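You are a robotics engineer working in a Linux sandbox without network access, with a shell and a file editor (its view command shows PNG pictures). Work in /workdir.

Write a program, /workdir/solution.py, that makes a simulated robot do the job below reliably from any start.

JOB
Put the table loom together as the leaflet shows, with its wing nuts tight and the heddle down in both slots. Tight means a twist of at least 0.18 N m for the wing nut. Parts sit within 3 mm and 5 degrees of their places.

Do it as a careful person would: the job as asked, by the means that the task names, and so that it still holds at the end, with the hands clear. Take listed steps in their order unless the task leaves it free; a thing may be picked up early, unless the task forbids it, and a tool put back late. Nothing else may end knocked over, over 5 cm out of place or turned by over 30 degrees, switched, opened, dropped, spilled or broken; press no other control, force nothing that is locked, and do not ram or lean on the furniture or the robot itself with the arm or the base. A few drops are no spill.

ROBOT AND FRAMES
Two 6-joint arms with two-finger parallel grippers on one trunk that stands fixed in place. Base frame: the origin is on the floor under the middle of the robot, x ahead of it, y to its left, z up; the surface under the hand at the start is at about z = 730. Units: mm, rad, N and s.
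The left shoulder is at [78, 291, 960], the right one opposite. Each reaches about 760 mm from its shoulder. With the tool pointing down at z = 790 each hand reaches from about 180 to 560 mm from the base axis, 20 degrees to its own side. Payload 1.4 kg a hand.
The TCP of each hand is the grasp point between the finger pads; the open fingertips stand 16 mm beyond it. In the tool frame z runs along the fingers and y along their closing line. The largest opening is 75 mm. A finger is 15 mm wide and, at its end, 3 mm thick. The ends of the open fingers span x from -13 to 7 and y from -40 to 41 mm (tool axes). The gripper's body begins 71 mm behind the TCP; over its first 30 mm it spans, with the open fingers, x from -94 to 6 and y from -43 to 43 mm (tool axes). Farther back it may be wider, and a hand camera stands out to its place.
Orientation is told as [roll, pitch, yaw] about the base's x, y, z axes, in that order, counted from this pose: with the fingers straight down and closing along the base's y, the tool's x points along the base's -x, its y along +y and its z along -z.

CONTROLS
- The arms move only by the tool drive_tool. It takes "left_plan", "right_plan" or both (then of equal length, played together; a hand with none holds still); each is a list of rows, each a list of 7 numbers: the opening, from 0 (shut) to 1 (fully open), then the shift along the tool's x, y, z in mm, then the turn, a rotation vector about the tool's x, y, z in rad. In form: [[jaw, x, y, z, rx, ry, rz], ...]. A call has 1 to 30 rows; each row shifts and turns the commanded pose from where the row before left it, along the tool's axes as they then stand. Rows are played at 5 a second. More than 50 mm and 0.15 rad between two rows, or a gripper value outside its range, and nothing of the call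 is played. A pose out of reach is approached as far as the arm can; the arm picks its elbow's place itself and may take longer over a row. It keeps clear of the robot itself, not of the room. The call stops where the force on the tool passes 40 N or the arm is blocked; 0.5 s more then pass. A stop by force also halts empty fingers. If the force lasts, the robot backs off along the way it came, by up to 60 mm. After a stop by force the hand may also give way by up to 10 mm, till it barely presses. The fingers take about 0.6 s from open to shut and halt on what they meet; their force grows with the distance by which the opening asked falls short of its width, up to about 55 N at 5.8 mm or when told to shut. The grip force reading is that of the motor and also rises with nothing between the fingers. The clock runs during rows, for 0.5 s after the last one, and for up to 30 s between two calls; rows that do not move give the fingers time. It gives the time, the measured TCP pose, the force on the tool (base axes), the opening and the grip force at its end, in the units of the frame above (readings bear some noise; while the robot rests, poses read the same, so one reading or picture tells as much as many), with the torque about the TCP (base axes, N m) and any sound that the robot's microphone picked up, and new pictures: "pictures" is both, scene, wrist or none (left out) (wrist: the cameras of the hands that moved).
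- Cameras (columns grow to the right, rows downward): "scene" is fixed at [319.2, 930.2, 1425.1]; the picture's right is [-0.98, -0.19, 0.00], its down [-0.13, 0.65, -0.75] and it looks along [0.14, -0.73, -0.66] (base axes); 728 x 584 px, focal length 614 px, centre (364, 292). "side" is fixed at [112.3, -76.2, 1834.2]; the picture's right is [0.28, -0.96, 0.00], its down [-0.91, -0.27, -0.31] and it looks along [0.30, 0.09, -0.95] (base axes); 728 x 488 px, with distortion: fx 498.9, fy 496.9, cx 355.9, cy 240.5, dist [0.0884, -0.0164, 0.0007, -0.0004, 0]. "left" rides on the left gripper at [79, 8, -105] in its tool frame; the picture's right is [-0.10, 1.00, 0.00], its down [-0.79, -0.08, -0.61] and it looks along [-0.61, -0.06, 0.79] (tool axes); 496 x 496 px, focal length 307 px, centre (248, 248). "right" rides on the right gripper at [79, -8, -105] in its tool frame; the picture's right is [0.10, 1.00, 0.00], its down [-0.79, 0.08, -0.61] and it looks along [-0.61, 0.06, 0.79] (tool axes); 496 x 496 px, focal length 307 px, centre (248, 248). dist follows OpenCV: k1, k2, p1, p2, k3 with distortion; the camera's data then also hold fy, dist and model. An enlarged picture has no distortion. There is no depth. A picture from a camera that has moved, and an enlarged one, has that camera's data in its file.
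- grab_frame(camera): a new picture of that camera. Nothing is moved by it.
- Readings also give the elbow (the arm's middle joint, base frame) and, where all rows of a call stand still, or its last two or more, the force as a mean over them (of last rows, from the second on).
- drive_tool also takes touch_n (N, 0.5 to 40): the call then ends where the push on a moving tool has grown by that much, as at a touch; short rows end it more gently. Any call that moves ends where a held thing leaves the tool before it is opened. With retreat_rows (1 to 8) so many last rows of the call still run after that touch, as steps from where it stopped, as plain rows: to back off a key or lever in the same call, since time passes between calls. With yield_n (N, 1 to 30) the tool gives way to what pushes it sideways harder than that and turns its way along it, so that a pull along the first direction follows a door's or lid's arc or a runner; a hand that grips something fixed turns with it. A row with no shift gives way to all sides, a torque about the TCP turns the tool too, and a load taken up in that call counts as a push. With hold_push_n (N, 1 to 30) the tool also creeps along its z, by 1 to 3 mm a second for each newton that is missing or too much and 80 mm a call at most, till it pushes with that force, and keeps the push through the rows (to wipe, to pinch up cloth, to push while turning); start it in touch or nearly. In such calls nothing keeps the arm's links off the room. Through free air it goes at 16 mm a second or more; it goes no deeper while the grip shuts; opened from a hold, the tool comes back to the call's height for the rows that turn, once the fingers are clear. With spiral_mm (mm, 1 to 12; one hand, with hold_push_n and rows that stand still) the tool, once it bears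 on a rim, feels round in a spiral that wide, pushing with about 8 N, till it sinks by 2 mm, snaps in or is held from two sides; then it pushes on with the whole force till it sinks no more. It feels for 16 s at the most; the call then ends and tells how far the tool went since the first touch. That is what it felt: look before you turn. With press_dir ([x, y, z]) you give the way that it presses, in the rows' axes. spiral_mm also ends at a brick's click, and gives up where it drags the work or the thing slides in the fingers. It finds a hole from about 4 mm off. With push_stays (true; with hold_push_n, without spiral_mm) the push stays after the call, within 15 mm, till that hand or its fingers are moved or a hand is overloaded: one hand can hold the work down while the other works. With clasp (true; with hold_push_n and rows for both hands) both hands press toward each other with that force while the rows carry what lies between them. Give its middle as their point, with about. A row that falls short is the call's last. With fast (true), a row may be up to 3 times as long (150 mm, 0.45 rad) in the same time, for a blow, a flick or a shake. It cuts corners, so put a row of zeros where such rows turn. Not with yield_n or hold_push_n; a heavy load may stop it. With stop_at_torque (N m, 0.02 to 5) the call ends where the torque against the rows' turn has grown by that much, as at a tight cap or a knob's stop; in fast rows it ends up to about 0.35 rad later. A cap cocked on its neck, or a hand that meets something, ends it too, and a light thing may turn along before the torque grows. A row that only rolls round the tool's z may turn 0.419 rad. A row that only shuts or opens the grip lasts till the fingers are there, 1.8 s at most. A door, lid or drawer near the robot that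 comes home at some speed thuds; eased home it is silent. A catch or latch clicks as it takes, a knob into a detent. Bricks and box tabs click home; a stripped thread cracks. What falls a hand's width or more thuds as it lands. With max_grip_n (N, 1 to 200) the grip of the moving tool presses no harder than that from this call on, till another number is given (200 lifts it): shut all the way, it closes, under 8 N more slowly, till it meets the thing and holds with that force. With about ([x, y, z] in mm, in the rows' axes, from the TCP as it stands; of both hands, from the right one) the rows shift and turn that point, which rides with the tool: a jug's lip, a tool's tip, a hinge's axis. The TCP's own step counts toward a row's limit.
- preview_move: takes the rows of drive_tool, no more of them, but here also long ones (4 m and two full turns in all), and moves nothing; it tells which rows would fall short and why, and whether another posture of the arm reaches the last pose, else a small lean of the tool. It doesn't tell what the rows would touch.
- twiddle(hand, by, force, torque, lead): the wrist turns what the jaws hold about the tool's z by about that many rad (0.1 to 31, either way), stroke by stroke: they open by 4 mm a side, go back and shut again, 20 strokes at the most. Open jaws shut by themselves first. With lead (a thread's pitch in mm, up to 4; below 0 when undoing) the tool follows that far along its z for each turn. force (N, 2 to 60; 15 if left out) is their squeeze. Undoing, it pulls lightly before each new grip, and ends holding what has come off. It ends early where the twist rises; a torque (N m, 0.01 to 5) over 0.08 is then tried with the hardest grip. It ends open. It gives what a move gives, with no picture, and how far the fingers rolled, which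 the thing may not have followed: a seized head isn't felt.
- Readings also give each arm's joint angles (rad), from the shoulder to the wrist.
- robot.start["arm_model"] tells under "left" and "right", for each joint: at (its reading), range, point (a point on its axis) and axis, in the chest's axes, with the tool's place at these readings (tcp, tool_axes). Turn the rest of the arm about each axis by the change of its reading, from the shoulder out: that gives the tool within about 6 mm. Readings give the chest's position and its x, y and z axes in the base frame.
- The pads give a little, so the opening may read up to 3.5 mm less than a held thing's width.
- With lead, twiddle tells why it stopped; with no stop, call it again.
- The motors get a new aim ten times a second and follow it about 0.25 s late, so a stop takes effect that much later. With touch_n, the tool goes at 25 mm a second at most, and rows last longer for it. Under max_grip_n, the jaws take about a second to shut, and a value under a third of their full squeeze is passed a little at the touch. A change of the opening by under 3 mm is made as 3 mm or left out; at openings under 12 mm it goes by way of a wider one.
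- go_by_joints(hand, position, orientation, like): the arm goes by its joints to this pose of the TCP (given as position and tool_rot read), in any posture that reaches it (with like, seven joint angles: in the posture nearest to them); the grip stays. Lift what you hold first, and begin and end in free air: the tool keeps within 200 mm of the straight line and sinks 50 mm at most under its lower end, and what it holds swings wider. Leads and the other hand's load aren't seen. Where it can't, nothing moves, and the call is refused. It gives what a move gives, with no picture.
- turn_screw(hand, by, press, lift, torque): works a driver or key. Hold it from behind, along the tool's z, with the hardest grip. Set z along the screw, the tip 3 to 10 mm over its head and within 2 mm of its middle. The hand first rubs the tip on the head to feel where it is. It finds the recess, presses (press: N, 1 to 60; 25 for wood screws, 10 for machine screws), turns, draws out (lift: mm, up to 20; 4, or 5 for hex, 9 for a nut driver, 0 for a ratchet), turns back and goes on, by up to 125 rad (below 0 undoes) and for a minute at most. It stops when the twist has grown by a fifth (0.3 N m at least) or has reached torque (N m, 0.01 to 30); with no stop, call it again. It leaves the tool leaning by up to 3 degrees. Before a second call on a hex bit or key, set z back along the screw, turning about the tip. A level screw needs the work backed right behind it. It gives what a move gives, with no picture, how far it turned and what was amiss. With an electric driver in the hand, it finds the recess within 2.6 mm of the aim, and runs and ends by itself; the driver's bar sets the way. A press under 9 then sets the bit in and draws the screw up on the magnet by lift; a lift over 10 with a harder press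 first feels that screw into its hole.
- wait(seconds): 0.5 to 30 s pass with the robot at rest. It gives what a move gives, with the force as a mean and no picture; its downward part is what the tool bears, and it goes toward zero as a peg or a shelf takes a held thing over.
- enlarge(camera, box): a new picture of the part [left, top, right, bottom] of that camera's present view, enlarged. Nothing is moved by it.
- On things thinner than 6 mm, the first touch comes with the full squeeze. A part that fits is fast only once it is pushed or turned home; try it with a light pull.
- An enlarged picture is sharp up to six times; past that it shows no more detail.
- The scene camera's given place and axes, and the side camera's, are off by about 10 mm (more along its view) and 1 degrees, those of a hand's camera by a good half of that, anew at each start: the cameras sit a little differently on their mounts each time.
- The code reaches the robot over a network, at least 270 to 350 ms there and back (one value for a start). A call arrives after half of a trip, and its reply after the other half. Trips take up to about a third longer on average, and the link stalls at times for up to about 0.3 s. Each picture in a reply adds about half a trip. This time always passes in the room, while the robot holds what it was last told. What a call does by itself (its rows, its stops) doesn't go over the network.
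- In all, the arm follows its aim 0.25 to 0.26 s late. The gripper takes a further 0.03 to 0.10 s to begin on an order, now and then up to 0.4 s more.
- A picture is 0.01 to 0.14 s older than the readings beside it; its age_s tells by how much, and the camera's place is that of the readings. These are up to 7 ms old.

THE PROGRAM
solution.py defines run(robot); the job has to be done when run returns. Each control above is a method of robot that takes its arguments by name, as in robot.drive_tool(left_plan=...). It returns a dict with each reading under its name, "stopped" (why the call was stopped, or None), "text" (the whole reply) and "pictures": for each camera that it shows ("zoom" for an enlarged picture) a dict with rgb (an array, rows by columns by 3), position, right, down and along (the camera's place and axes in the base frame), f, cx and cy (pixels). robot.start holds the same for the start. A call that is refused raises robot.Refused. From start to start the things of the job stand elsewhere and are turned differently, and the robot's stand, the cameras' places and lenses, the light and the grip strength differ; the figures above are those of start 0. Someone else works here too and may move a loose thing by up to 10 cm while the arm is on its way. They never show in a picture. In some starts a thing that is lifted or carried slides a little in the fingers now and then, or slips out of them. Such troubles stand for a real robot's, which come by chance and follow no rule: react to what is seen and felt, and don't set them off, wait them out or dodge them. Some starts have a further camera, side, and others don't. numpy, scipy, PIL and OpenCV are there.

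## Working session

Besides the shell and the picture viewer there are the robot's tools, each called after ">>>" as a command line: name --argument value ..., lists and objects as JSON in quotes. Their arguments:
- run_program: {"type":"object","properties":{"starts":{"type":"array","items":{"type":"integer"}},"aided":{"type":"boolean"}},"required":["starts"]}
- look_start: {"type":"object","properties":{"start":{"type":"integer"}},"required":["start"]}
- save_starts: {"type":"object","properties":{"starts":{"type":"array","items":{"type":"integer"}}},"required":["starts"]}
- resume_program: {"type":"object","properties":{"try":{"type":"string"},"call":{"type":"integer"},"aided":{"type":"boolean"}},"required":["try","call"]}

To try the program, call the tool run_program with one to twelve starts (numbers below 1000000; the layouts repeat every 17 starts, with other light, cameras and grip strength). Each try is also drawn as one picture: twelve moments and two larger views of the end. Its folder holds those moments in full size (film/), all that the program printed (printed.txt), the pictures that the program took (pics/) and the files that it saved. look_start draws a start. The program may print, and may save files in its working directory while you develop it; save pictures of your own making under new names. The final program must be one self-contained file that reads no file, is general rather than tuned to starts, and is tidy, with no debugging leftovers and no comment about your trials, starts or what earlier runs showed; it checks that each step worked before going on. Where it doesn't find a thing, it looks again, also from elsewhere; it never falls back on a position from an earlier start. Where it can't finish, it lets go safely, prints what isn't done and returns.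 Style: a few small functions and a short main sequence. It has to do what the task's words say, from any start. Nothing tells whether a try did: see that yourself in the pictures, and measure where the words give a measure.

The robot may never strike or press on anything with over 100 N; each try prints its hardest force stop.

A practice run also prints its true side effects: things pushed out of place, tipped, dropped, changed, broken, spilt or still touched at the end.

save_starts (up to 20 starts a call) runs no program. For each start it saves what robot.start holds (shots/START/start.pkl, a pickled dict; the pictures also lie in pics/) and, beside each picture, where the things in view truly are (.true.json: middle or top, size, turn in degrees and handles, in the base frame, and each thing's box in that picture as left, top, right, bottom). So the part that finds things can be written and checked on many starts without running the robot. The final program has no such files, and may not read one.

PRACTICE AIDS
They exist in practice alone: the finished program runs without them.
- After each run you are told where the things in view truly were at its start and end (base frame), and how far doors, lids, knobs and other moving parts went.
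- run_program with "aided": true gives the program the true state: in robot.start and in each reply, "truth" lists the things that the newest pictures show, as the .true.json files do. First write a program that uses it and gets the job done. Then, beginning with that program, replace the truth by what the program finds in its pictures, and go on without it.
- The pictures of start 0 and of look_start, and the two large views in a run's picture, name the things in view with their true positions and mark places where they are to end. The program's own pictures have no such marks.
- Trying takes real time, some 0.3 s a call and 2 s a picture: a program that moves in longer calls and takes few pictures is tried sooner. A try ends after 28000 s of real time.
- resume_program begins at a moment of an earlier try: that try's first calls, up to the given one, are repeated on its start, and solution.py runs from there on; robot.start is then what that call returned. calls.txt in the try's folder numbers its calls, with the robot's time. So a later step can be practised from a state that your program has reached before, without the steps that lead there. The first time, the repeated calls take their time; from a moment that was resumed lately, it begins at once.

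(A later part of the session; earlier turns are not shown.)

```bash
cd /workdir; ls -la . src dev; wc -l src/*.py; cat src/a_base.py src/a_debug.py src/b_shape.py src/b_tparts.py
```

```text
.:
total 52
drwxr-xr-x  9 agent agent  4096 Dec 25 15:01 .
drwxr-xr-x 22 root  root   4096 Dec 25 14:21 ..
drwxr-xr-x  2 agent agent  4096 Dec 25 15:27 dev
-rw-r--r--  1 agent agent   589 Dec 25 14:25 mont.py
drwxr-xr-x  2 agent agent  4096 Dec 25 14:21 pics
drwxr-xr-x 26 agent agent  4096 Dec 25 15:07 runs
drwxr-xr-x 27 agent agent  4096 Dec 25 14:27 shots
-rw-r--r--  1 agent agent 11336 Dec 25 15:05 solution.py
drwxr-xr-x  2 agent agent  4096 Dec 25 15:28 src
drwxr-xr-x  3 agent agent  4096 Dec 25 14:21 start0
drwxr-xr-x  2 agent agent  4096 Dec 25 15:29 tmp

dev:
total 132
drwxr-xr-x 2 agent agent 4096 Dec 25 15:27 .
drwxr-xr-x 9 agent agent 4096 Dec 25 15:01 ..
-rw-r--r-- 1 agent agent  523 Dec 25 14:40 g1.py
-rw-r--r-- 1 agent agent  580 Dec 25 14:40 g2.py
-rw-r--r-- 1 agent agent 1408 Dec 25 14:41 g3.py
-rw-r--r-- 1 agent agent  819 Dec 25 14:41 g4.py
-rw-r--r-- 1 agent agent 1237 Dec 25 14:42 g5.py
-rw-r--r-- 1 agent agent 1565 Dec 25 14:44 g6.py
-rw-r--r-- 1 agent agent 2312 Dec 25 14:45 g7.py
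-rw-r--r-- 1 agent agent 5091 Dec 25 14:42 geo.py
-rw-r--r-- 1 agent agent 1984 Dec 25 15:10 h1.py
-rw-r--r-- 1 agent agent 1756 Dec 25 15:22 h10.py
-rw-r--r-- 1 agent agent 1038 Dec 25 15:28 h11.py
-rw-r--r-- 1 agent agent  815 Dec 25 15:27 h12.py
-rw-r--r-- 1 agent agent 1531 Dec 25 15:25 h2.py
-rw-r--r-- 1 agent agent  870 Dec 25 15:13 h3.py
-rw-r--r-- 1 agent agent 1409 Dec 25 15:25 h4.py
-rw-r--r-- 1 agent agent 1619 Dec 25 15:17 h5.py
-rw-r--r-- 1 agent agent 2262 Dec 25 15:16 h6.py
-rw-r--r-- 1 agent agent  488 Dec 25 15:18 h7.py
-rw-r--r-- 1 agent agent  567 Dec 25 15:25 h8.py
-rw-r--r-- 1 agent agent  716 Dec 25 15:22 h9.py
-rw-r--r-- 1 agent agent 3594 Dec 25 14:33 kin0.py
-rw-r--r-- 1 agent agent  681 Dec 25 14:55 layouts.py
-rw-r--r-- 1 agent agent 3187 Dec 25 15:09 lib.py
-rw-r--r-- 1 agent agent 1617 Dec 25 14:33 t1.py
-rw-r--r-- 1 agent agent 2627 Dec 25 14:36 t2.py
-rw-r--r-- 1 agent agent 2564 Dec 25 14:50 t3.py
-rw-r--r-- 1 agent agent 1851 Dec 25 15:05 t4.py
-rw-r--r-- 1 agent agent 8814 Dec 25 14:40 vis0.py

src:
total 56
drwxr-xr-x 2 agent agent 4096 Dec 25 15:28 .
drwxr-xr-x 9 agent agent 4096 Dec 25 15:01 ..
-rw-r--r-- 1 agent agent 1985 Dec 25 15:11 a_base.py
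-rw-r--r-- 1 agent agent  305 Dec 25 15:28 a_debug.py
-rw-r--r-- 1 agent agent 3746 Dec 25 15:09 b_shape.py
-rw-r--r-- 1 agent agent 2888 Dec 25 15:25 b_tparts.py
-rw-r--r-- 1 agent agent 7271 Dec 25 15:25 c_vision.py
-rw-r--r-- 1 agent agent 3022 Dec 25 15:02 d_chain.py
-rw-r--r-- 1 agent agent 4651 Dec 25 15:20 e_arm.py
-rw-r--r-- 1 agent agent 1693 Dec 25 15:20 f_calib.py
-rw-r--r-- 1 agent agent 5056 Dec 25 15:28 g_find.py
   86 src/a_base.py
    6 src/a_debug.py
   84 src/b_shape.py
   47 src/b_tparts.py
  143 src/c_vision.py
   62 src/d_chain.py
   99 src/e_arm.py
   35 src/f_calib.py
   96 src/g_find.py
  658 total
"""Puts the table loom together.

Both hand cameras find the parts by colour and measure them by fitting their outlines.
Views of the bed calibrate the arms. Each part is then picked, lined up by sight, put
in its place and checked. Units: mm, rad, N. A pose is a 4 x 4 matrix in the base frame.
"""
from functools import cache
from itertools import product

import cv2
import numpy as np
from scipy.optimize import least_squares
from scipy.spatial import ConvexHull
from scipy.spatial.transform import Rotation

TABLE = 730.0
PI = np.pi
DOWN = np.diag([-1.0, 1.0, -1.0])


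class Trouble(Exception):
    """A step did not work out."""


# ---------------------------------------------------------------- poses

def rot(v):
    return cv2.Rodrigues(np.asarray(v, float))[0]


def rotvec(T):
    return Rotation.from_matrix(T[:3, :3]).as_rotvec()


def frame(p=(0, 0, 0), R=np.eye(3)):
    T = np.eye(4)
    T[:3, :3], T[:3, 3] = R, p
    return T


def shift(x=0.0, y=0.0, z=0.0, yaw=0.0):
    return frame((x, y, z), rot((0, 0, yaw)))


def inv(T):
    return frame(-T[:3, :3].T @ T[:3, 3], T[:3, :3].T)


def apply(T, p):
    return np.asarray(p, float) @ T[:3, :3].T + T[:3, 3]


def twist(d):
    return frame(d[:3], rot(d[3:]))


def untwist(T):
    return np.r_[T[:3, 3], rotvec(T)]


def wrap(angle, period=2 * PI):
    return (angle + period / 2) % period - period / 2


def yaw_of(T):
    return np.arctan2(T[1, 0], T[0, 0])


def norm(v):
    return np.linalg.norm(v, axis=-1)


def tool_pose(p, yaw, tilt=0.0):
    """Fingers down, the camera looking toward yaw; tilt swings the fingers that way too."""
    return frame(p, rot((0, 0, yaw)) @ rot((0, -tilt, 0)) @ DOWN)


def camera_pose(picture):
    axes = np.array([picture["right"], picture["down"], picture["along"]]).T
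    return frame(picture["position"], Rotation.from_matrix(axes).as_matrix())


def between(A, B, t):
    return frame(A[:3, 3] + t * (B[:3, 3] - A[:3, 3]), A[:3, :3] @ rot(t * rotvec(inv(A) @ B)))


import pickle, time  #dbg
np.set_printoptions(precision=2, suppress=True, linewidth=200)  #dbg
NOTES = []  #dbg
def note(*a):  #dbg
    NOTES.append(' '.join(str(np.round(x, 2)) if isinstance(x, (float, np.floating)) else str(x) for x in a))  #dbg
    open('notes.txt', 'a').write(NOTES[-1] + '\n')  #dbg
# ---------------------------------------------------------------- shapes

def box(x, y, z):
    return np.array(list(product(x, y, z)), float)


def prism(outline, axis, span):
    return np.array([np.insert(np.array(p, float), axis, s) for p in outline for s in span])


def lathe(profile, at=(0, 0), sides=16):
    angles = np.arange(sides) * 2 * PI / sides
    return np.array([(at[0] + r * np.cos(a), at[1] + r * np.sin(a), z) for r, z in profile for a in angles])


def peg(at, top):
    return lathe([(3, 1), (3, top - 2.5), (1.9, top)], at, 12)


def solid_edges(corners, step):
    """Face planes of a convex solid and points on its edges: place, direction, two normals, weight."""
    hull, rows = ConvexHull(corners), []
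    normals = hull.equations[:, :3]
    for i, (triangle, neighbours) in enumerate(zip(hull.simplices, hull.neighbors)):
        for k, j in enumerate(neighbours):
            if j > i and normals[i] @ normals[j] < 0.9999:
                a, b = corners[np.delete(triangle, k)]
                length = norm(b - a)
                count = max(1, round(length / step))
                rows += [np.r_[a + (b - a) * (t + 0.5) / count, (b - a) / length, normals[i], normals[j],
                               min(1, length / step)] for t in range(count)]
    return np.unique(hull.equations.round(4), axis=0), np.array(rows)


class Shape:
    """A union of convex solids. Holes add a rim to look for; plain solids only hide and collide."""

    def __init__(self, solids, holes=(), plain=(), step=3.0):
        self.solids = [*solids, *plain]
        self.planes, edges = zip(*(solid_edges(s, step) for s in self.solids))
        self.skin = np.vstack([e[:, :3] for e in edges])
        self.radius = norm(self.skin).max()
        rows = [self.uncovered(e, k) for k, e in enumerate(edges[:len(solids)])]
        angles = np.arange(16) * PI / 8
        c, s, o = np.cos(angles), np.sin(angles), np.zeros(16)
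        rows += [np.c_[x + r * c, y + r * s, z + o, -s, c, o, o, o, o + 1, o, o, o - 1, o + 1] for x, y, z, r in holes]
        self.points, self.along, self.left, self.right, weight = np.split(np.vstack(rows), [3, 6, 9, 12], axis=1)
        self.weight, self.sharp = weight[:, 0], (self.left * self.right).sum(1) < 0.8

    def uncovered(self, e, own):
        for P in self.planes[:own] + self.planes[own + 1:]:
            depth = e[:, :3] @ P[:, :3].T + P[:, 3]
            parallel = np.maximum(e[:, 6:9] @ P[:, :3].T, e[:, 9:12] @ P[:, :3].T) > 0.9
            flush = ((np.abs(depth) < 0.02) & parallel).any(1)
            e = e[depth.max(1) > np.where(flush, 0.02, -0.02)]
        return e

    def hides(self, eye, points, margin=0.0):
        ray = points - eye
        hit, end = np.zeros(len(points), bool), 1 - 1 / norm(ray)
        for P in self.planes:
            rate = ray @ P[:, :3].T
            t = (margin - P[:, :3] @ eye - P[:, 3]) / np.where(np.abs(rate) < 1e-9, 1e-9, rate)
            enter, leave = np.where(rate < 0, t, 0).max(1), np.where(rate >= 0, t, np.inf).min(1)
            hit |= enter < np.minimum(leave - 1e-3, end)
        return hit

    def distance(self, points, far=30.0):
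        """Least distance of the points from this shape, at most far; negative inside."""
        best = far
        for corners, P in zip(self.solids, self.planes):
            near = points[((points > corners.min(0) - best) & (points < corners.max(0) + best)).all(1)]
            if len(near):
                best = min(best, (near @ P[:, :3].T + P[:, 3]).max(1).min())
        return best


def clearance(a, A, b, B):
    D = inv(A) @ B
    if norm(D[:3, 3]) > a.radius + b.radius + 30:
        return 30.0
    return min(a.distance(apply(D, b.skin)), b.distance(apply(inv(D), a.skin)))


SIDES = (-1, 1)
STAND = 8.0
BOLTS = [(105 * a, 85 * b) for a in SIDES for b in SIDES]
SHAPES = {
    "bed": Shape([box((-129.2, 129.2), (-109.2, 109.2), (0.8, 17.2)), *(peg(at, 79) for at in BOLTS),
                  *(peg((66 * a, -39), 33) for a in SIDES)], step=4),
    "bed top": Shape([box((-129.2, 129.2), (-109.2, 109.2), (16.7, 17.2))], step=4),
    "shuttle": Shape([box((-62.3, 62.3), (-13, 13), (0, 16)), box((-37, 37), (-14, 14), (0, 17)),
                      *(prism([(58 * a, 3 * b), (58 * a, 13 * b), (66 * a, 13 * b), (78 * a, 9.2 * b), (78 * a, 5 * b)],
                              2, (0, 16)) for a in SIDES for b in SIDES)], step=2.5),
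    "riser": Shape([lathe([(12, 0), (12, 14)], sides=32)], [(0, 0, 14, 3.5)], step=2),
    "rail": Shape([box((-100, 100), (-12, 12), (0, 20)), *(peg((16 * a, 0), 32) for a in SIDES)],
                  [(85 * a, 0, 20, 3.55) for a in SIDES]),
    "beam": Shape([box((-120, 120), (-13, 13), (0, 16))], [(105 * a, 0, 16, 3.55) for a in SIDES],
                  [box((-68, 68), (-3, 3), (15, 23))]),
    "nut": Shape([lathe([(7.5, 0), (6.6, 9.8)], sides=24),
                  *(prism([(5 * a, 0.9), (11.9 * a, 3.2), (16.5 * a, 11.1), (15.4 * a, 18), (10.6 * a, 18),
                           (5.5 * a, 9.5)], 1, (-1.66, 1.66)) for a in SIDES)], [(0, 0, 9.8, 3.3)], step=1.2),
    "block": Shape([box((-25, 25), (-11, 11), (0, 28)),
                    *(prism([(4.6 * a, 27), (25 * a, 27), (25 * a, 28), (20 * a, 42), (7 * a, 42), (4.6 * a, 39)],
                            1, (-11, 11)) for a in SIDES)], step=2),
    "heddle": Shape([box((-116, 116), (-4, 4), (55, 68)), box((-81, 81), (-3, 3), (0, 9.5)),
                     *(box((80.5 * a, 88.7 * a), (-3, 3), (0, 56)) for a in SIDES)],
                    plain=[box((-81, 81), (-1, 1), (1, 56))]),
    "stand": Shape([box((-80, 80), (-22, 22), (0, 8))], plain=[box((-70, 70), (-17, 17), (7, 26))]),
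}


@cache
def hand_shape(gap):
    """The gripper in its tool frame: two fingers, their racks, the body and the camera."""
    tip = [(5.8, 0, 14.7), (5.5, 2.9, 14.7), (-4.9, 0, 14.7), (-4.9, 2.9, 14.7), (-17.3, 0, 0.9)]
    waist = [(6.9, 0.4, -12.9), (6.4, 7.4, -12.9), (-27.8, 0.4, -12.9), (-23.8, 5.9, -12.9)]
    root = [(9.2, 1.5, -46.1), (7.3, 20.4, -46.1), (-53.8, 1.5, -46.1), (-45.8, 16.3, -46.1)]
    heel = [(10, 1.5, -58), (8, 23, -58), (-60, 1.5, -58), (-60, 23, -58)]
    parts = [[np.array([(x, s * (gap / 2 + y), z) for x, y, z in part]) for s in SIDES]
             for part in (tip + waist, waist + root, root + heel)]
    wide = max(45, gap / 2 + 30)
    return Shape(parts[0] + parts[1], step=2.5,
                 plain=[*parts[2], box((-94, 8), (-wide, wide), (-101, -57)), box((-80, -8), (-36, 36), (-200, -100))])


def hand_of(view, shape):
    hand = hand_shape(round(view.gap))
    return [] if shape is hand else [(hand, view.tool, 1.0)]
```

```bash
cd /workdir; cat src/c_vision.py src/d_chain.py
```

```text
# ---------------------------------------------------------------- fitting outlines

COLOURS = {  # mean and spread of redness, yellowness and brightness
    "table": ((0, 0, -0.2), (0.02, 0.025, 0.25)),
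    "black": ((-0.01, -0.025, -1.3), (0.025, 0.03, 0.27)),
    "floor": ((0.02, 0.18, -0.7), (0.025, 0.06, 0.3)),
    "pale": ((0.12, 0.23, -0.1), (0.03, 0.05, 0.28)),
    "wood": ((0.23, 0.36, -0.35), (0.035, 0.05, 0.28)),
    "red": ((0.44, 0.3, -0.55), (0.055, 0.07, 0.3)),
    "brown": ((0.23, 0.15, -1.05), (0.055, 0.055, 0.27)),
    "brass": ((0.21, 0.67, -0.5), (0.05, 0.16, 0.3)),
    "teal": ((-0.45, -0.06, -0.65), (0.11, 0.04, 0.3)),
}


class View:
    """A picture from a hand camera, with the joint angles and finger gap it was taken at."""

    def __init__(self, arm, picture):
        self.arm, self.q, self.gap = arm, arm.q, arm.gap
        self.rgb, self.f = picture["rgb"], picture["f"]
        self.centre = np.array([picture["cx"], picture["cy"]]) - 0.5
        self.size = np.array(self.rgb.shape[1::-1])
        image = cv2.GaussianBlur(self.rgb.astype(np.float32), (0, 0), 0.9)
        self.level = cv2.GaussianBlur(image.mean(2), (0, 0), 2.5) + 12
        self.gx = cv2.Sobel(image, cv2.CV_32F, 1, 0, scale=0.125)
        self.gy = cv2.Sobel(image, cv2.CV_32F, 0, 1, scale=0.125)
        self.shares = None
        self.update()

    def update(self):
        self.tool = self.arm.pose(self.q)
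        self.pose = self.tool @ self.arm.mount()

    def project(self, points):
        c = apply(inv(self.pose), points)
        return c[..., :2] / np.maximum(c[..., 2:], 1e-3) * self.f + self.centre

    def tint(self):
        """Per pixel: redness, yellowness and brightness, as logarithms and against the table's white."""
        image = np.log(cv2.GaussianBlur(self.rgb.astype(np.float32), (0, 0), 0.8) + 10) - self.arm.white
        bright = image.max(2)
        return np.dstack([image[..., 0] - image[..., 1], image[..., 1] - image[..., 2],
                          bright - np.percentile(bright, 90)]).astype(np.float32)

    def share(self, colours):
        """Per pixel: the chance that it has one of these colours."""
        if self.shares is None:
            tint = self.tint()
            odds = {name: (1 + (((tint - np.float32(mean)) / np.float32(sd)) ** 2).sum(2) / 8) ** -6 / np.prod(sd)
                    for name, (mean, sd) in COLOURS.items()}
            total = sum(odds.values())
            self.shares = {name: (o / total).astype(np.float32) for name, o in odds.items()}
        return sum(self.shares[name] for name in colours.split())

    def clear(self):
        """A coarse mask of the pixels that the gripper does not hide."""
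        u = (np.stack(np.meshgrid(*[np.arange(64)] * 2), 2).reshape(-1, 2) + 0.5) * self.size / 64
        mount = self.arm.mount()
        far = apply(mount, np.c_[(u - self.centre) / self.f, np.ones(len(u))] * 300)
        hidden = hand_shape(round(self.gap)).hides(mount[:3, 3], far, 2.0)
        return cv2.resize(np.float32(~hidden).reshape(64, 64), self.size)


def outline(view, shape, T, others, rim_only=False):
    """Indices and weights of a shape's edge points that the view shows."""
    eye = apply(inv(T), view.pose[:3, 3])
    a, b = (((eye - shape.points) * n).sum(1) > 0 for n in (shape.left, shape.right))
    u = view.project(apply(T, shape.points))
    shown = (a != b) | (a & shape.sharp & (not rim_only))
    i = np.flatnonzero(shown & (u > 3).all(1) & (u < view.size - 4).all(1))
    i = i[~shape.hides(eye, shape.points[i])]
    for other, X, margin in others:
        i = i[~other.hides(apply(inv(X), view.pose[:3, 3]), apply(inv(X) @ T, shape.points[i]), margin)]
    return i, (shape.weight * np.where(a != b, 1.0, 0.5))[i]


def linearise(view, shape, T, i, pivot):
    """Pixels and outward normals of edge points, and how they move with a twist about the pivot."""
    p = apply(T, shape.points[i])
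    u = view.project(p)
    along = view.project(p + 0.1 * shape.along[i] @ T[:3, :3].T) - u
    out = view.project(p + 0.1 * (shape.left + shape.right)[i] @ T[:3, :3].T) - u
    n = along[:, ::-1] * (-1, 1) / (norm(along)[:, None] + 1e-12)
    n[(n * out).sum(1) < 0] *= -1
    local, steps = apply(inv(pivot), p), np.diag([1e-2] * 3 + [1e-4] * 3)
    J = [((view.project(apply(pivot @ twist(e), local)) - u) * n).sum(1) / e.sum() for e in steps]
    return u, n, np.array(J).T


def scan(image, u, n, s):
    return cv2.remap(image, (u[:, None] + s[:, None] * n[:, None]).astype(np.float32), None,
                     cv2.INTER_CUBIC, borderMode=cv2.BORDER_REPLICATE)


def find_edges(view, u, n, reach):
    """Offset and strength of the best brightness edge across each point."""
    s = np.arange(-int(2.5 * reach) - 2, int(2.5 * reach) + 3)
    gx, gy, level = (scan(image, u, n, s) for image in (view.gx, view.gy, view.level))
    nx, ny = n[:, 0, None, None], n[:, 1, None, None]
    g, across = norm(gx * nx + gy * ny), norm(gy * nx - gx * ny)
    a, b, c = g[:, :-2], g[:, 1:-1], g[:, 2:]
    offset = s[1:-1] + 0.5 * (a - c) / np.minimum(a - 2 * b + c, -1e-6)
    strength = np.maximum(b - across[:, 1:-1], 0) / np.maximum(level[:, 1:-1], 12) * ((b >= a) & (b > c))
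    w = strength ** 2 / (strength ** 2 + 0.04 ** 2)
    best = np.arange(len(u)), (w * np.sqrt(strength) / (1 + (offset / reach) ** 2)).argmax(1)
    return np.where(w[best] > 0, offset[best], 0), w[best]


def find_border(share, u, n, reach):
    """Offset and strength of the place where a colour ends, going outward across each point."""
    width = max(2, int(reach / 3))
    s = np.arange(-int(2 * reach) - width, int(2 * reach) + width + 1)
    total = scan(share, u, n, s).cumsum(1)
    fall = (2 * total[:, width:-width] - total[:, :-2 * width] - total[:, 2 * width:]) / width
    offset = s[width:-width] + 0.5
    best = (fall / (1 + (offset / (2 * reach)) ** 2)).argmax(1)
    return offset[best], np.clip(fall[np.arange(len(u)), best], 0, 1)


def fit(views, shape, start, spread, pivot=None, others=(), reaches=(4, 3, 2, 1.5, 1.2, 1), colour=None):
    """Moves a shape onto its edges, or onto the border of its colour, in the views.

    spread says how far it may shift and turn about the pivot. Gives the pose, the share of
    the outline that was found, and the information matrix.
    """
    pivot, T = start if pivot is None else pivot, start
    for step, reach in enumerate(reaches):
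        if step % 3 == 0:
            shown = [outline(v, shape, T, [*others, *hand_of(v, shape)], colour is not None) for v in views]
        H = np.diag(np.asarray(spread, float) ** -2)
        pull, found, total = -H @ untwist(inv(pivot) @ T @ inv(start) @ pivot), 0, 10
        for view, (i, weight) in zip(views, shown):
            if len(i):
                u, n, J = linearise(view, shape, T, i, pivot)
                offset, w = find_border(view.share(colour), u, n, reach) if colour else find_edges(view, u, n, reach)
                w = w * weight / (1 + (offset / reach) ** 2) ** 2
                H, pull = H + (J.T * w) @ J / reach ** 2, pull + (J.T * w) @ offset / reach ** 2
                found, total = found + w.sum(), total + weight.sum()
        T = pivot @ twist(np.linalg.solve(H, pull)) @ inv(pivot) @ T
    return T, found / total, H


# ---------------------------------------------------------------- arms

class Chain:
    """An arm's kinematics: base yaw, three pitch joints, wrist yaw and roll."""
    JOINTS = [0, 1, 3, 4, 5, 6]
    AXES = np.eye(3)[[2, 1, 1, 1, 0, 2]]
    ZERO = np.array([0, 0, 0, 0, PI / 2, 0])

    def __init__(self, start, side):
        model = start["arm_model"][side]
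        chest = frame(start["chest position"], np.array(start["chest axes"]).T)
        self.low, self.high = np.array(model["range"])[self.JOINTS].T
        self.links, T = [], np.eye(4)
        sense = model["axis"][0][2]
        angles = (np.array(model["at"])[self.JOINTS] - self.ZERO) * (sense, 1, 1, 1, sense, sense)
        used = [(1, 1, 1), (1, 0, 1), (0, 0, 1), (1, 0, 1), (0, 0, 1), (0, 0, 0)]
        for point, axis, angle, mask in zip(np.array(model["point"])[self.JOINTS], self.AXES, angles, used):
            self.links.append(apply(inv(T), point) * mask)
            T = T @ frame(self.links[-1], rot(axis * angle))
        self.tool = frame(apply(inv(T), model["tcp"]))
        self.chest, self.foot = chest, apply(chest, self.links[0])

    def frames(self, q):
        out = [self.chest]
        for link, axis, angle in zip(self.links, self.AXES, q - self.ZERO):
            out.append(out[-1] @ frame(link, rot(axis * angle)))
        return out[1:]

    def fk(self, q):
        return self.frames(q)[-1] @ self.tool

    def ik(self, X):
        """Joint angles for a pose; beyond the reach the elbow comes out straight."""
        W = inv(self.chest) @ X @ inv(self.tool)
        x, y, z = W[:3, 3] - self.links[0]
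        base = np.arctan2(y, x)
        R = rot((0, 0, -base)) @ W[:3, :3]
        pitch = np.arctan2(R[0, 2], R[2, 2]) % (2 * PI)
        r = np.hypot(x, y) - self.links[1][0] - self.links[4][2] * np.sin(pitch)
        z -= self.links[1][2] + self.links[4][2] * np.cos(pitch)
        upper, fore = norm(self.links[2]), norm(self.links[3])
        bend = np.arccos(np.clip((r * r + z * z - upper ** 2 - fore ** 2) / (2 * upper * fore), -1, 1))
        shoulder = np.arctan2(r, z) - np.arctan2(fore * np.sin(bend), upper + fore * np.cos(bend))
        elbow = bend + self.straight()
        return np.array([base, shoulder, elbow, pitch - shoulder - elbow,
                         PI / 2 - np.arcsin(R[1, 2]), np.arctan2(R[1, 0], R[1, 1])])

    def straight(self):
        return np.arctan2(-self.links[3][0], self.links[3][2])

    def slack(self, q):
        """How far the joints are from their limits and the elbow from straight."""
        return min((q - self.low).min(), (self.high - q).min(), (q[2] - self.straight() - 0.2) / 2)

    def levers(self, q):
        """The lever of the hand's weight about each joint, in units of 100 mm."""
        frames = self.frames(q)
        centre = apply(frames[-1], self.tool[:3, 3] * (0, 0, 0.4))
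        arms = [(F[:3, :3] @ axis, centre - F[:3, 3]) for F, axis in zip(frames, self.AXES)]
        return np.array([a[1] * d[0] - a[0] * d[1] for a, d in arms]) / 100
```

```bash
cd /workdir; cat src/e_arm.py src/f_calib.py src/g_find.py
```

```text
class Arm:
    """An arm with its camera. Poses are true ones: the calibrated errors are allowed for."""
    FRICTION = np.array([4, 12, 8, 6, 8, 7]) * 0.7e-3
    SPREAD = np.r_[[0.015] * 3, [0.05] * 3, [0.003] * 3, 13, 4, 4, 3, 3, 6, [0.007] * 3]

    def __init__(self, robot, side):
        self.robot, self.side, self.chain = robot, side, Chain(robot.start, side)
        self.errors = np.zeros(18)  # joint offsets, flex of the pitch joints, foot, camera mount
        self.jaw, self.lead, self.white = 1.0, np.zeros(6), np.zeros(3)
        self.read(robot.start)
        self.lens = inv(self.chain.fk(self.q)) @ camera_pose(robot.start["pictures"][side])
        self.anchor()

    def read(self, reply):
        R = Rotation.from_euler("xyz", reply[self.side + "_tool_rot"]).as_matrix() @ DOWN
        self.q = self.chain.ik(frame(reply[self.side + "_position"], R))
        self.reply, self.gap = reply, reply[self.side + "_finger_gap"]

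    def anchor(self):
        """Takes the present reading as the goal."""
        self.goal, self.bias = self.q, np.zeros(6)
        self.command = self.chain.fk(self.q + self.lead)

    def slip(self, q):
        return self.errors[:6] + np.r_[0, self.errors[6:9], 0, 0] * self.chain.levers(q)

    def pose(self, q=None):
        q = self.q if q is None else q
        return frame(self.errors[9:12]) @ self.chain.fk(q + self.slip(q))

    def mount(self):
        return self.lens @ twist(self.errors[12:])

    def joints(self, X):
        q = self.chain.ik(frame(-self.errors[9:12]) @ X)
        return q - self.slip(q)

    def slack(self, X):
        q = self.chain.ik(frame(-self.errors[9:12]) @ X)
        return min(self.chain.slack(q - self.errors[:6]), q[2] - self.chain.straight() - 0.1)

    def row(self, q):
        moving = np.abs(q - self.goal) > 4e-4
        self.lead = np.where(moving, np.sign(q - self.goal) * self.FRICTION, self.lead)
        last, self.command, self.goal = self.command, self.chain.fk(q + self.lead + self.bias), q
        return [float(v) for v in (self.jaw, *untwist(inv(last) @ self.command))]

    def follow(self, path, step=34.0, rest=0, **options):
        """Drives through joint goals, leading each joint by its friction. True if not stopped."""
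        rows = []
        for q in path:
            start, change = self.goal, q - self.goal
            sweep = abs(change[0]) * 0.3 + norm(self.chain.fk(q)[:3, 3] - self.chain.fk(start)[:3, 3]) / 1000
            turn = max(np.abs(change).max(), norm(rotvec(inv(self.chain.fk(start)) @ self.chain.fk(q))))
            count = int(max(1000 * sweep / step, turn / 0.105)) + 1
            rows += [self.row(start + change * (i + 1) / count) for i in range(count)]
        rows += [self.row(self.goal) for _ in range(rest)]
        for i in range(0, len(rows), 30):
            self.read(self.robot.drive_tool(**{self.side + "_plan": rows[i:i + 30]}, **options))
            if self.reply["stopped"]:
                self.anchor()
                return False
        return True

    def straight(self, start, end, step=10.0):
        count = int(max(norm(end[:3, 3] - start[:3, 3]) / step, norm(rotvec(inv(start) @ end)) / 0.1)) + 1
        return [self.joints(between(start, end, (i + 1) / count)) for i in range(count)]

    def move(self, X, step=10.0, **options):
        """Goes to a pose along a straight line, step mm in a row."""
        return self.follow(self.straight(self.pose(self.goal), X, step), **options)

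    def miss(self):
        """Shift and turn from where the tool is to its goal, in the base axes."""
        here, goal = self.pose(), self.pose(self.goal)
        return np.r_[goal[:3, 3] - here[:3, 3], rotvec(goal @ inv(here))]

    def settle(self, within=0.7, tries=5):
        """Works off what sag and friction leave between goal and reading."""
        for _ in range(tries):
            if norm(self.miss() * (1, 1, 0.5, 40, 40, 100)) < within:
                return
            goal, self.goal = self.goal, self.q
            self.bias = self.bias + 0.8 * (goal - self.q)
            self.read(self.robot.drive_tool(**{self.side + "_plan": [self.row(goal), self.row(goal)]}))

    def grip(self, width, force=200):
        self.jaw = float(np.clip(width / 75, 0, 1))
        self.follow([], rest=5, max_grip_n=force)

    def snap(self, box=None):
        if box is None:
            picture = self.robot.grab_frame(camera=self.side)["pictures"][self.side]
        else:
            picture = self.robot.enlarge(camera=self.side, box=[int(v) for v in box])["pictures"]["zoom"]
        self.q = self.chain.ik(camera_pose(picture) @ inv(self.lens))
        return picture


# ---------------------------------------------------------------- calibration

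def white_of(views):
    """The camera's colour cast, from the commonest tint among the bright pixels."""
    pixels = np.log(np.vstack([v.rgb[:200:3, ::3].reshape(-1, 3) for v in views]) + 10.0)
    pixels = pixels[(pixels.min(1) > np.log(90)) & (pixels.max(1) < np.log(260))]
    pixels -= pixels.mean(1, keepdims=True)
    white = np.zeros(3)
    for radius in (0.16, 0.1, 0.06, 0.04):
        white = np.median(pixels[norm(pixels - white) < radius], axis=0)
    return white


def sight(view, T, H, noise):
    """A measured camera pose in the frame of the thing seen, and the matrix that weighs its error."""
    covariance = np.linalg.inv(H) + np.diag(np.repeat(noise, 3) ** 2)
    return view, inv(T) @ view.pose, np.linalg.cholesky(np.linalg.inv(covariance)).T


def calibrate(arms, bed, bed_sights, hand_sights):
    """Finds the arms' errors and the bed's pose that explain the sights best."""
    def residual(x):
        for arm, errors in zip(arms, x[3:].reshape(2, -1)):
            arm.errors = errors * Arm.SPREAD
        T = shift(x[0], x[1], TABLE, x[2] / 100)
        misses = [W @ untwist(inv(T @ C) @ v.arm.pose(v.q) @ v.arm.mount()) for v, C, W in bed_sights]
        misses += [W @ untwist(inv(C) @ v.arm.mount()) for v, C, W in hand_sights]
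        return np.concatenate([x[3:], *(m / (1 + m @ m / 16) ** 0.25 for m in misses)])

    start = np.concatenate([(*bed[:2, 3], 100 * yaw_of(bed)), *(a.errors / Arm.SPREAD for a in arms)])
    x = least_squares(residual, start, method="lm", max_nfev=300, xtol=1e-6, ftol=1e-4).x
    residual(x)
    return shift(x[0], x[1], TABLE, x[2] / 100)


# ---------------------------------------------------------------- finding parts

LOOKS = {  # main colours, further colours at the rim, and the heights between which the body lies
    "bed top": ("pale", "", 16, 18), "shuttle": ("red teal", "brown", 6, 16), "riser": ("black", "", 2, 14),
    "rail": ("wood", "pale", 6, 20), "beam": ("red", "brown", 6, 16), "nut": ("brass", "wood", 2, 14),
    "block": ("brown", "red", 8, 34), "heddle": ("wood", "", 56, 68),
}
CELL = 2.5
LYING = (6, 6, 1, 0.004, 0.004, 0.25)


def table_grid(centre=(510, 80), half=(370, 640)):
    axes = [np.arange(c - h, c + h, CELL) for c, h in zip(centre, half)]
    return np.stack(np.meshgrid(*axes, [0.0], indexing="ij"), 3)[:, :, 0]


def overhead(views, colours, grid, z):
    """How much of these colours the views show at a level, as if seen from straight above."""
    total, weights, points = 0, 0.01, grid + (0, 0, z)
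    for view in views:
        u, ray = np.float32(view.project(points)), points - view.pose[:3, 3]
        steep = (ray[..., 2] ** 2 / (ray * ray).sum(2)) ** 3
        weight = cv2.remap(view.clear(), u, None, cv2.INTER_LINEAR) * steep
        total, weights = total + weight * cv2.remap(view.share(colours), u, None, cv2.INTER_LINEAR), weights + weight
    return np.float32(total / weights)


def footprint(shape, T, margin):
    """The shape's outline from above, grown by a margin, as a filter kernel."""
    half = int((norm(apply(T, shape.skin)[:, :2]).max() + 16) / CELL)
    mask = np.zeros((2 * half + 1,) * 2, np.uint8)
    for solid in shape.solids:
        corners = np.int32((apply(T, solid)[:, 1::-1] / CELL + half) * 16)
        cv2.fillConvexPoly(mask, cv2.convexHull(corners), 1, shift=4)
    size = 2 * int(margin / CELL) + 1
    return np.float32(cv2.dilate(mask, cv2.getStructuringElement(cv2.MORPH_ELLIPSE, (size, size))))


def candidates(kind, views, grid, count):
    """The likeliest poses of a kind: its colour within its outline, and none around it."""
    (colours, _, low, high), shape = LOOKS[kind], SHAPES[kind]
    level = TABLE + (STAND if kind == "heddle" else 0)
    own = sum(overhead(views, colours, grid, level + z) for z in (low, high)) / 2
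    around = 1 - own if kind in ("heddle", "bed top") else overhead(views, "table", grid, TABLE + high / 2)
    yaws = [0.0] if kind == "riser" else np.arange(0, PI, min(0.26, 7 / shape.radius))
    scores = []
    for yaw in yaws:
        inside, near, far = (footprint(shape, shift(yaw=yaw), margin) for margin in (0, 5, 13))
        scores.append(cv2.filter2D(own, -1, inside / inside.sum(), borderType=cv2.BORDER_CONSTANT)
                      * cv2.filter2D(around, -1, (far - near) / (far - near).sum(), borderType=cv2.BORDER_CONSTANT))
    score, turn, found = np.max(scores, 0), np.argmax(scores, 0), []
    while len(found) < count and score.max() > 0.08:
        at = np.unravel_index(score.argmax(), score.shape)
        found.append((shift(*grid[at][:2], level, yaws[turn[at]]), score[at]))
        local = np.abs(apply(inv(found[-1][0]), grid)[..., :2])
        score[(local < np.abs(shape.skin[:, :2]).max(0) + 12).all(2)] = 0
    return found


def best_views(views, kind, T, count):
    def worth(view):
        ray = T[:3, 3] - view.pose[:3, 3]
        return outline(view, SHAPES[kind], T, ())[1].sum() * ray[2] ** 2 / norm(ray) ** 3
    return sorted(views, key=worth, reverse=True)[:count]


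def match(kind, views, T, others=()):
    """Fits a lying part that is roughly at T. Gives the pose and how well colour and edges agree."""
    shape, colours, results = SHAPES[kind], " ".join(LOOKS[kind][:2]), []
    for yaw in np.arange(4) * PI / 4 if kind in ("nut", "block") else [0]:
        X = T @ shift(yaw=yaw)
        if kind == "heddle":
            X, agree, _ = fit(views, shape, X, LYING[:5] + (0.05,), others=others, reaches=(8, 6, 4, 3, 2, 2))
        else:
            X, agree, _ = fit(views, shape, X, LYING, others=others, reaches=(8, 6, 4, 3, 3, 2), colour=colours)
        results.append((agree, X))
    agree, X = max(results, key=lambda r: r[0])
    X, quality, _ = fit(views, shape, X, LYING, others=others, reaches=(3, 2, 2))
    return X, np.sqrt(agree * quality)


def find(kind, views, count, taken, grid):
    """Up to count parts of a kind that lie clear of the things already known, the surest first."""
    scored, found = [], []
    for T, score in candidates(kind, views, grid, count + 4):
        X, quality = match(kind, best_views(views, kind, T, 3), T)
        scored.append((quality ** 0.7 * score ** 0.3, X))
    for quality, X in sorted(scored, key=lambda r: -r[0]):
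        others = [*taken, *((SHAPES[kind], Y) for Y in found)]
        if quality > 0.25 and len(found) < count and all(clearance(SHAPES[kind], X, *o) > -1 for o in others):
            found.append(X)
            note("found", kind, X[:2, 3].round(), round(quality, 2))  #dbg
        elif quality > 0.2 and all(clearance(SHAPES[kind], X, *o) > -1 for o in others): note("spare", kind, X[:2, 3].round(), round(quality, 2))  #dbg
    return found
```

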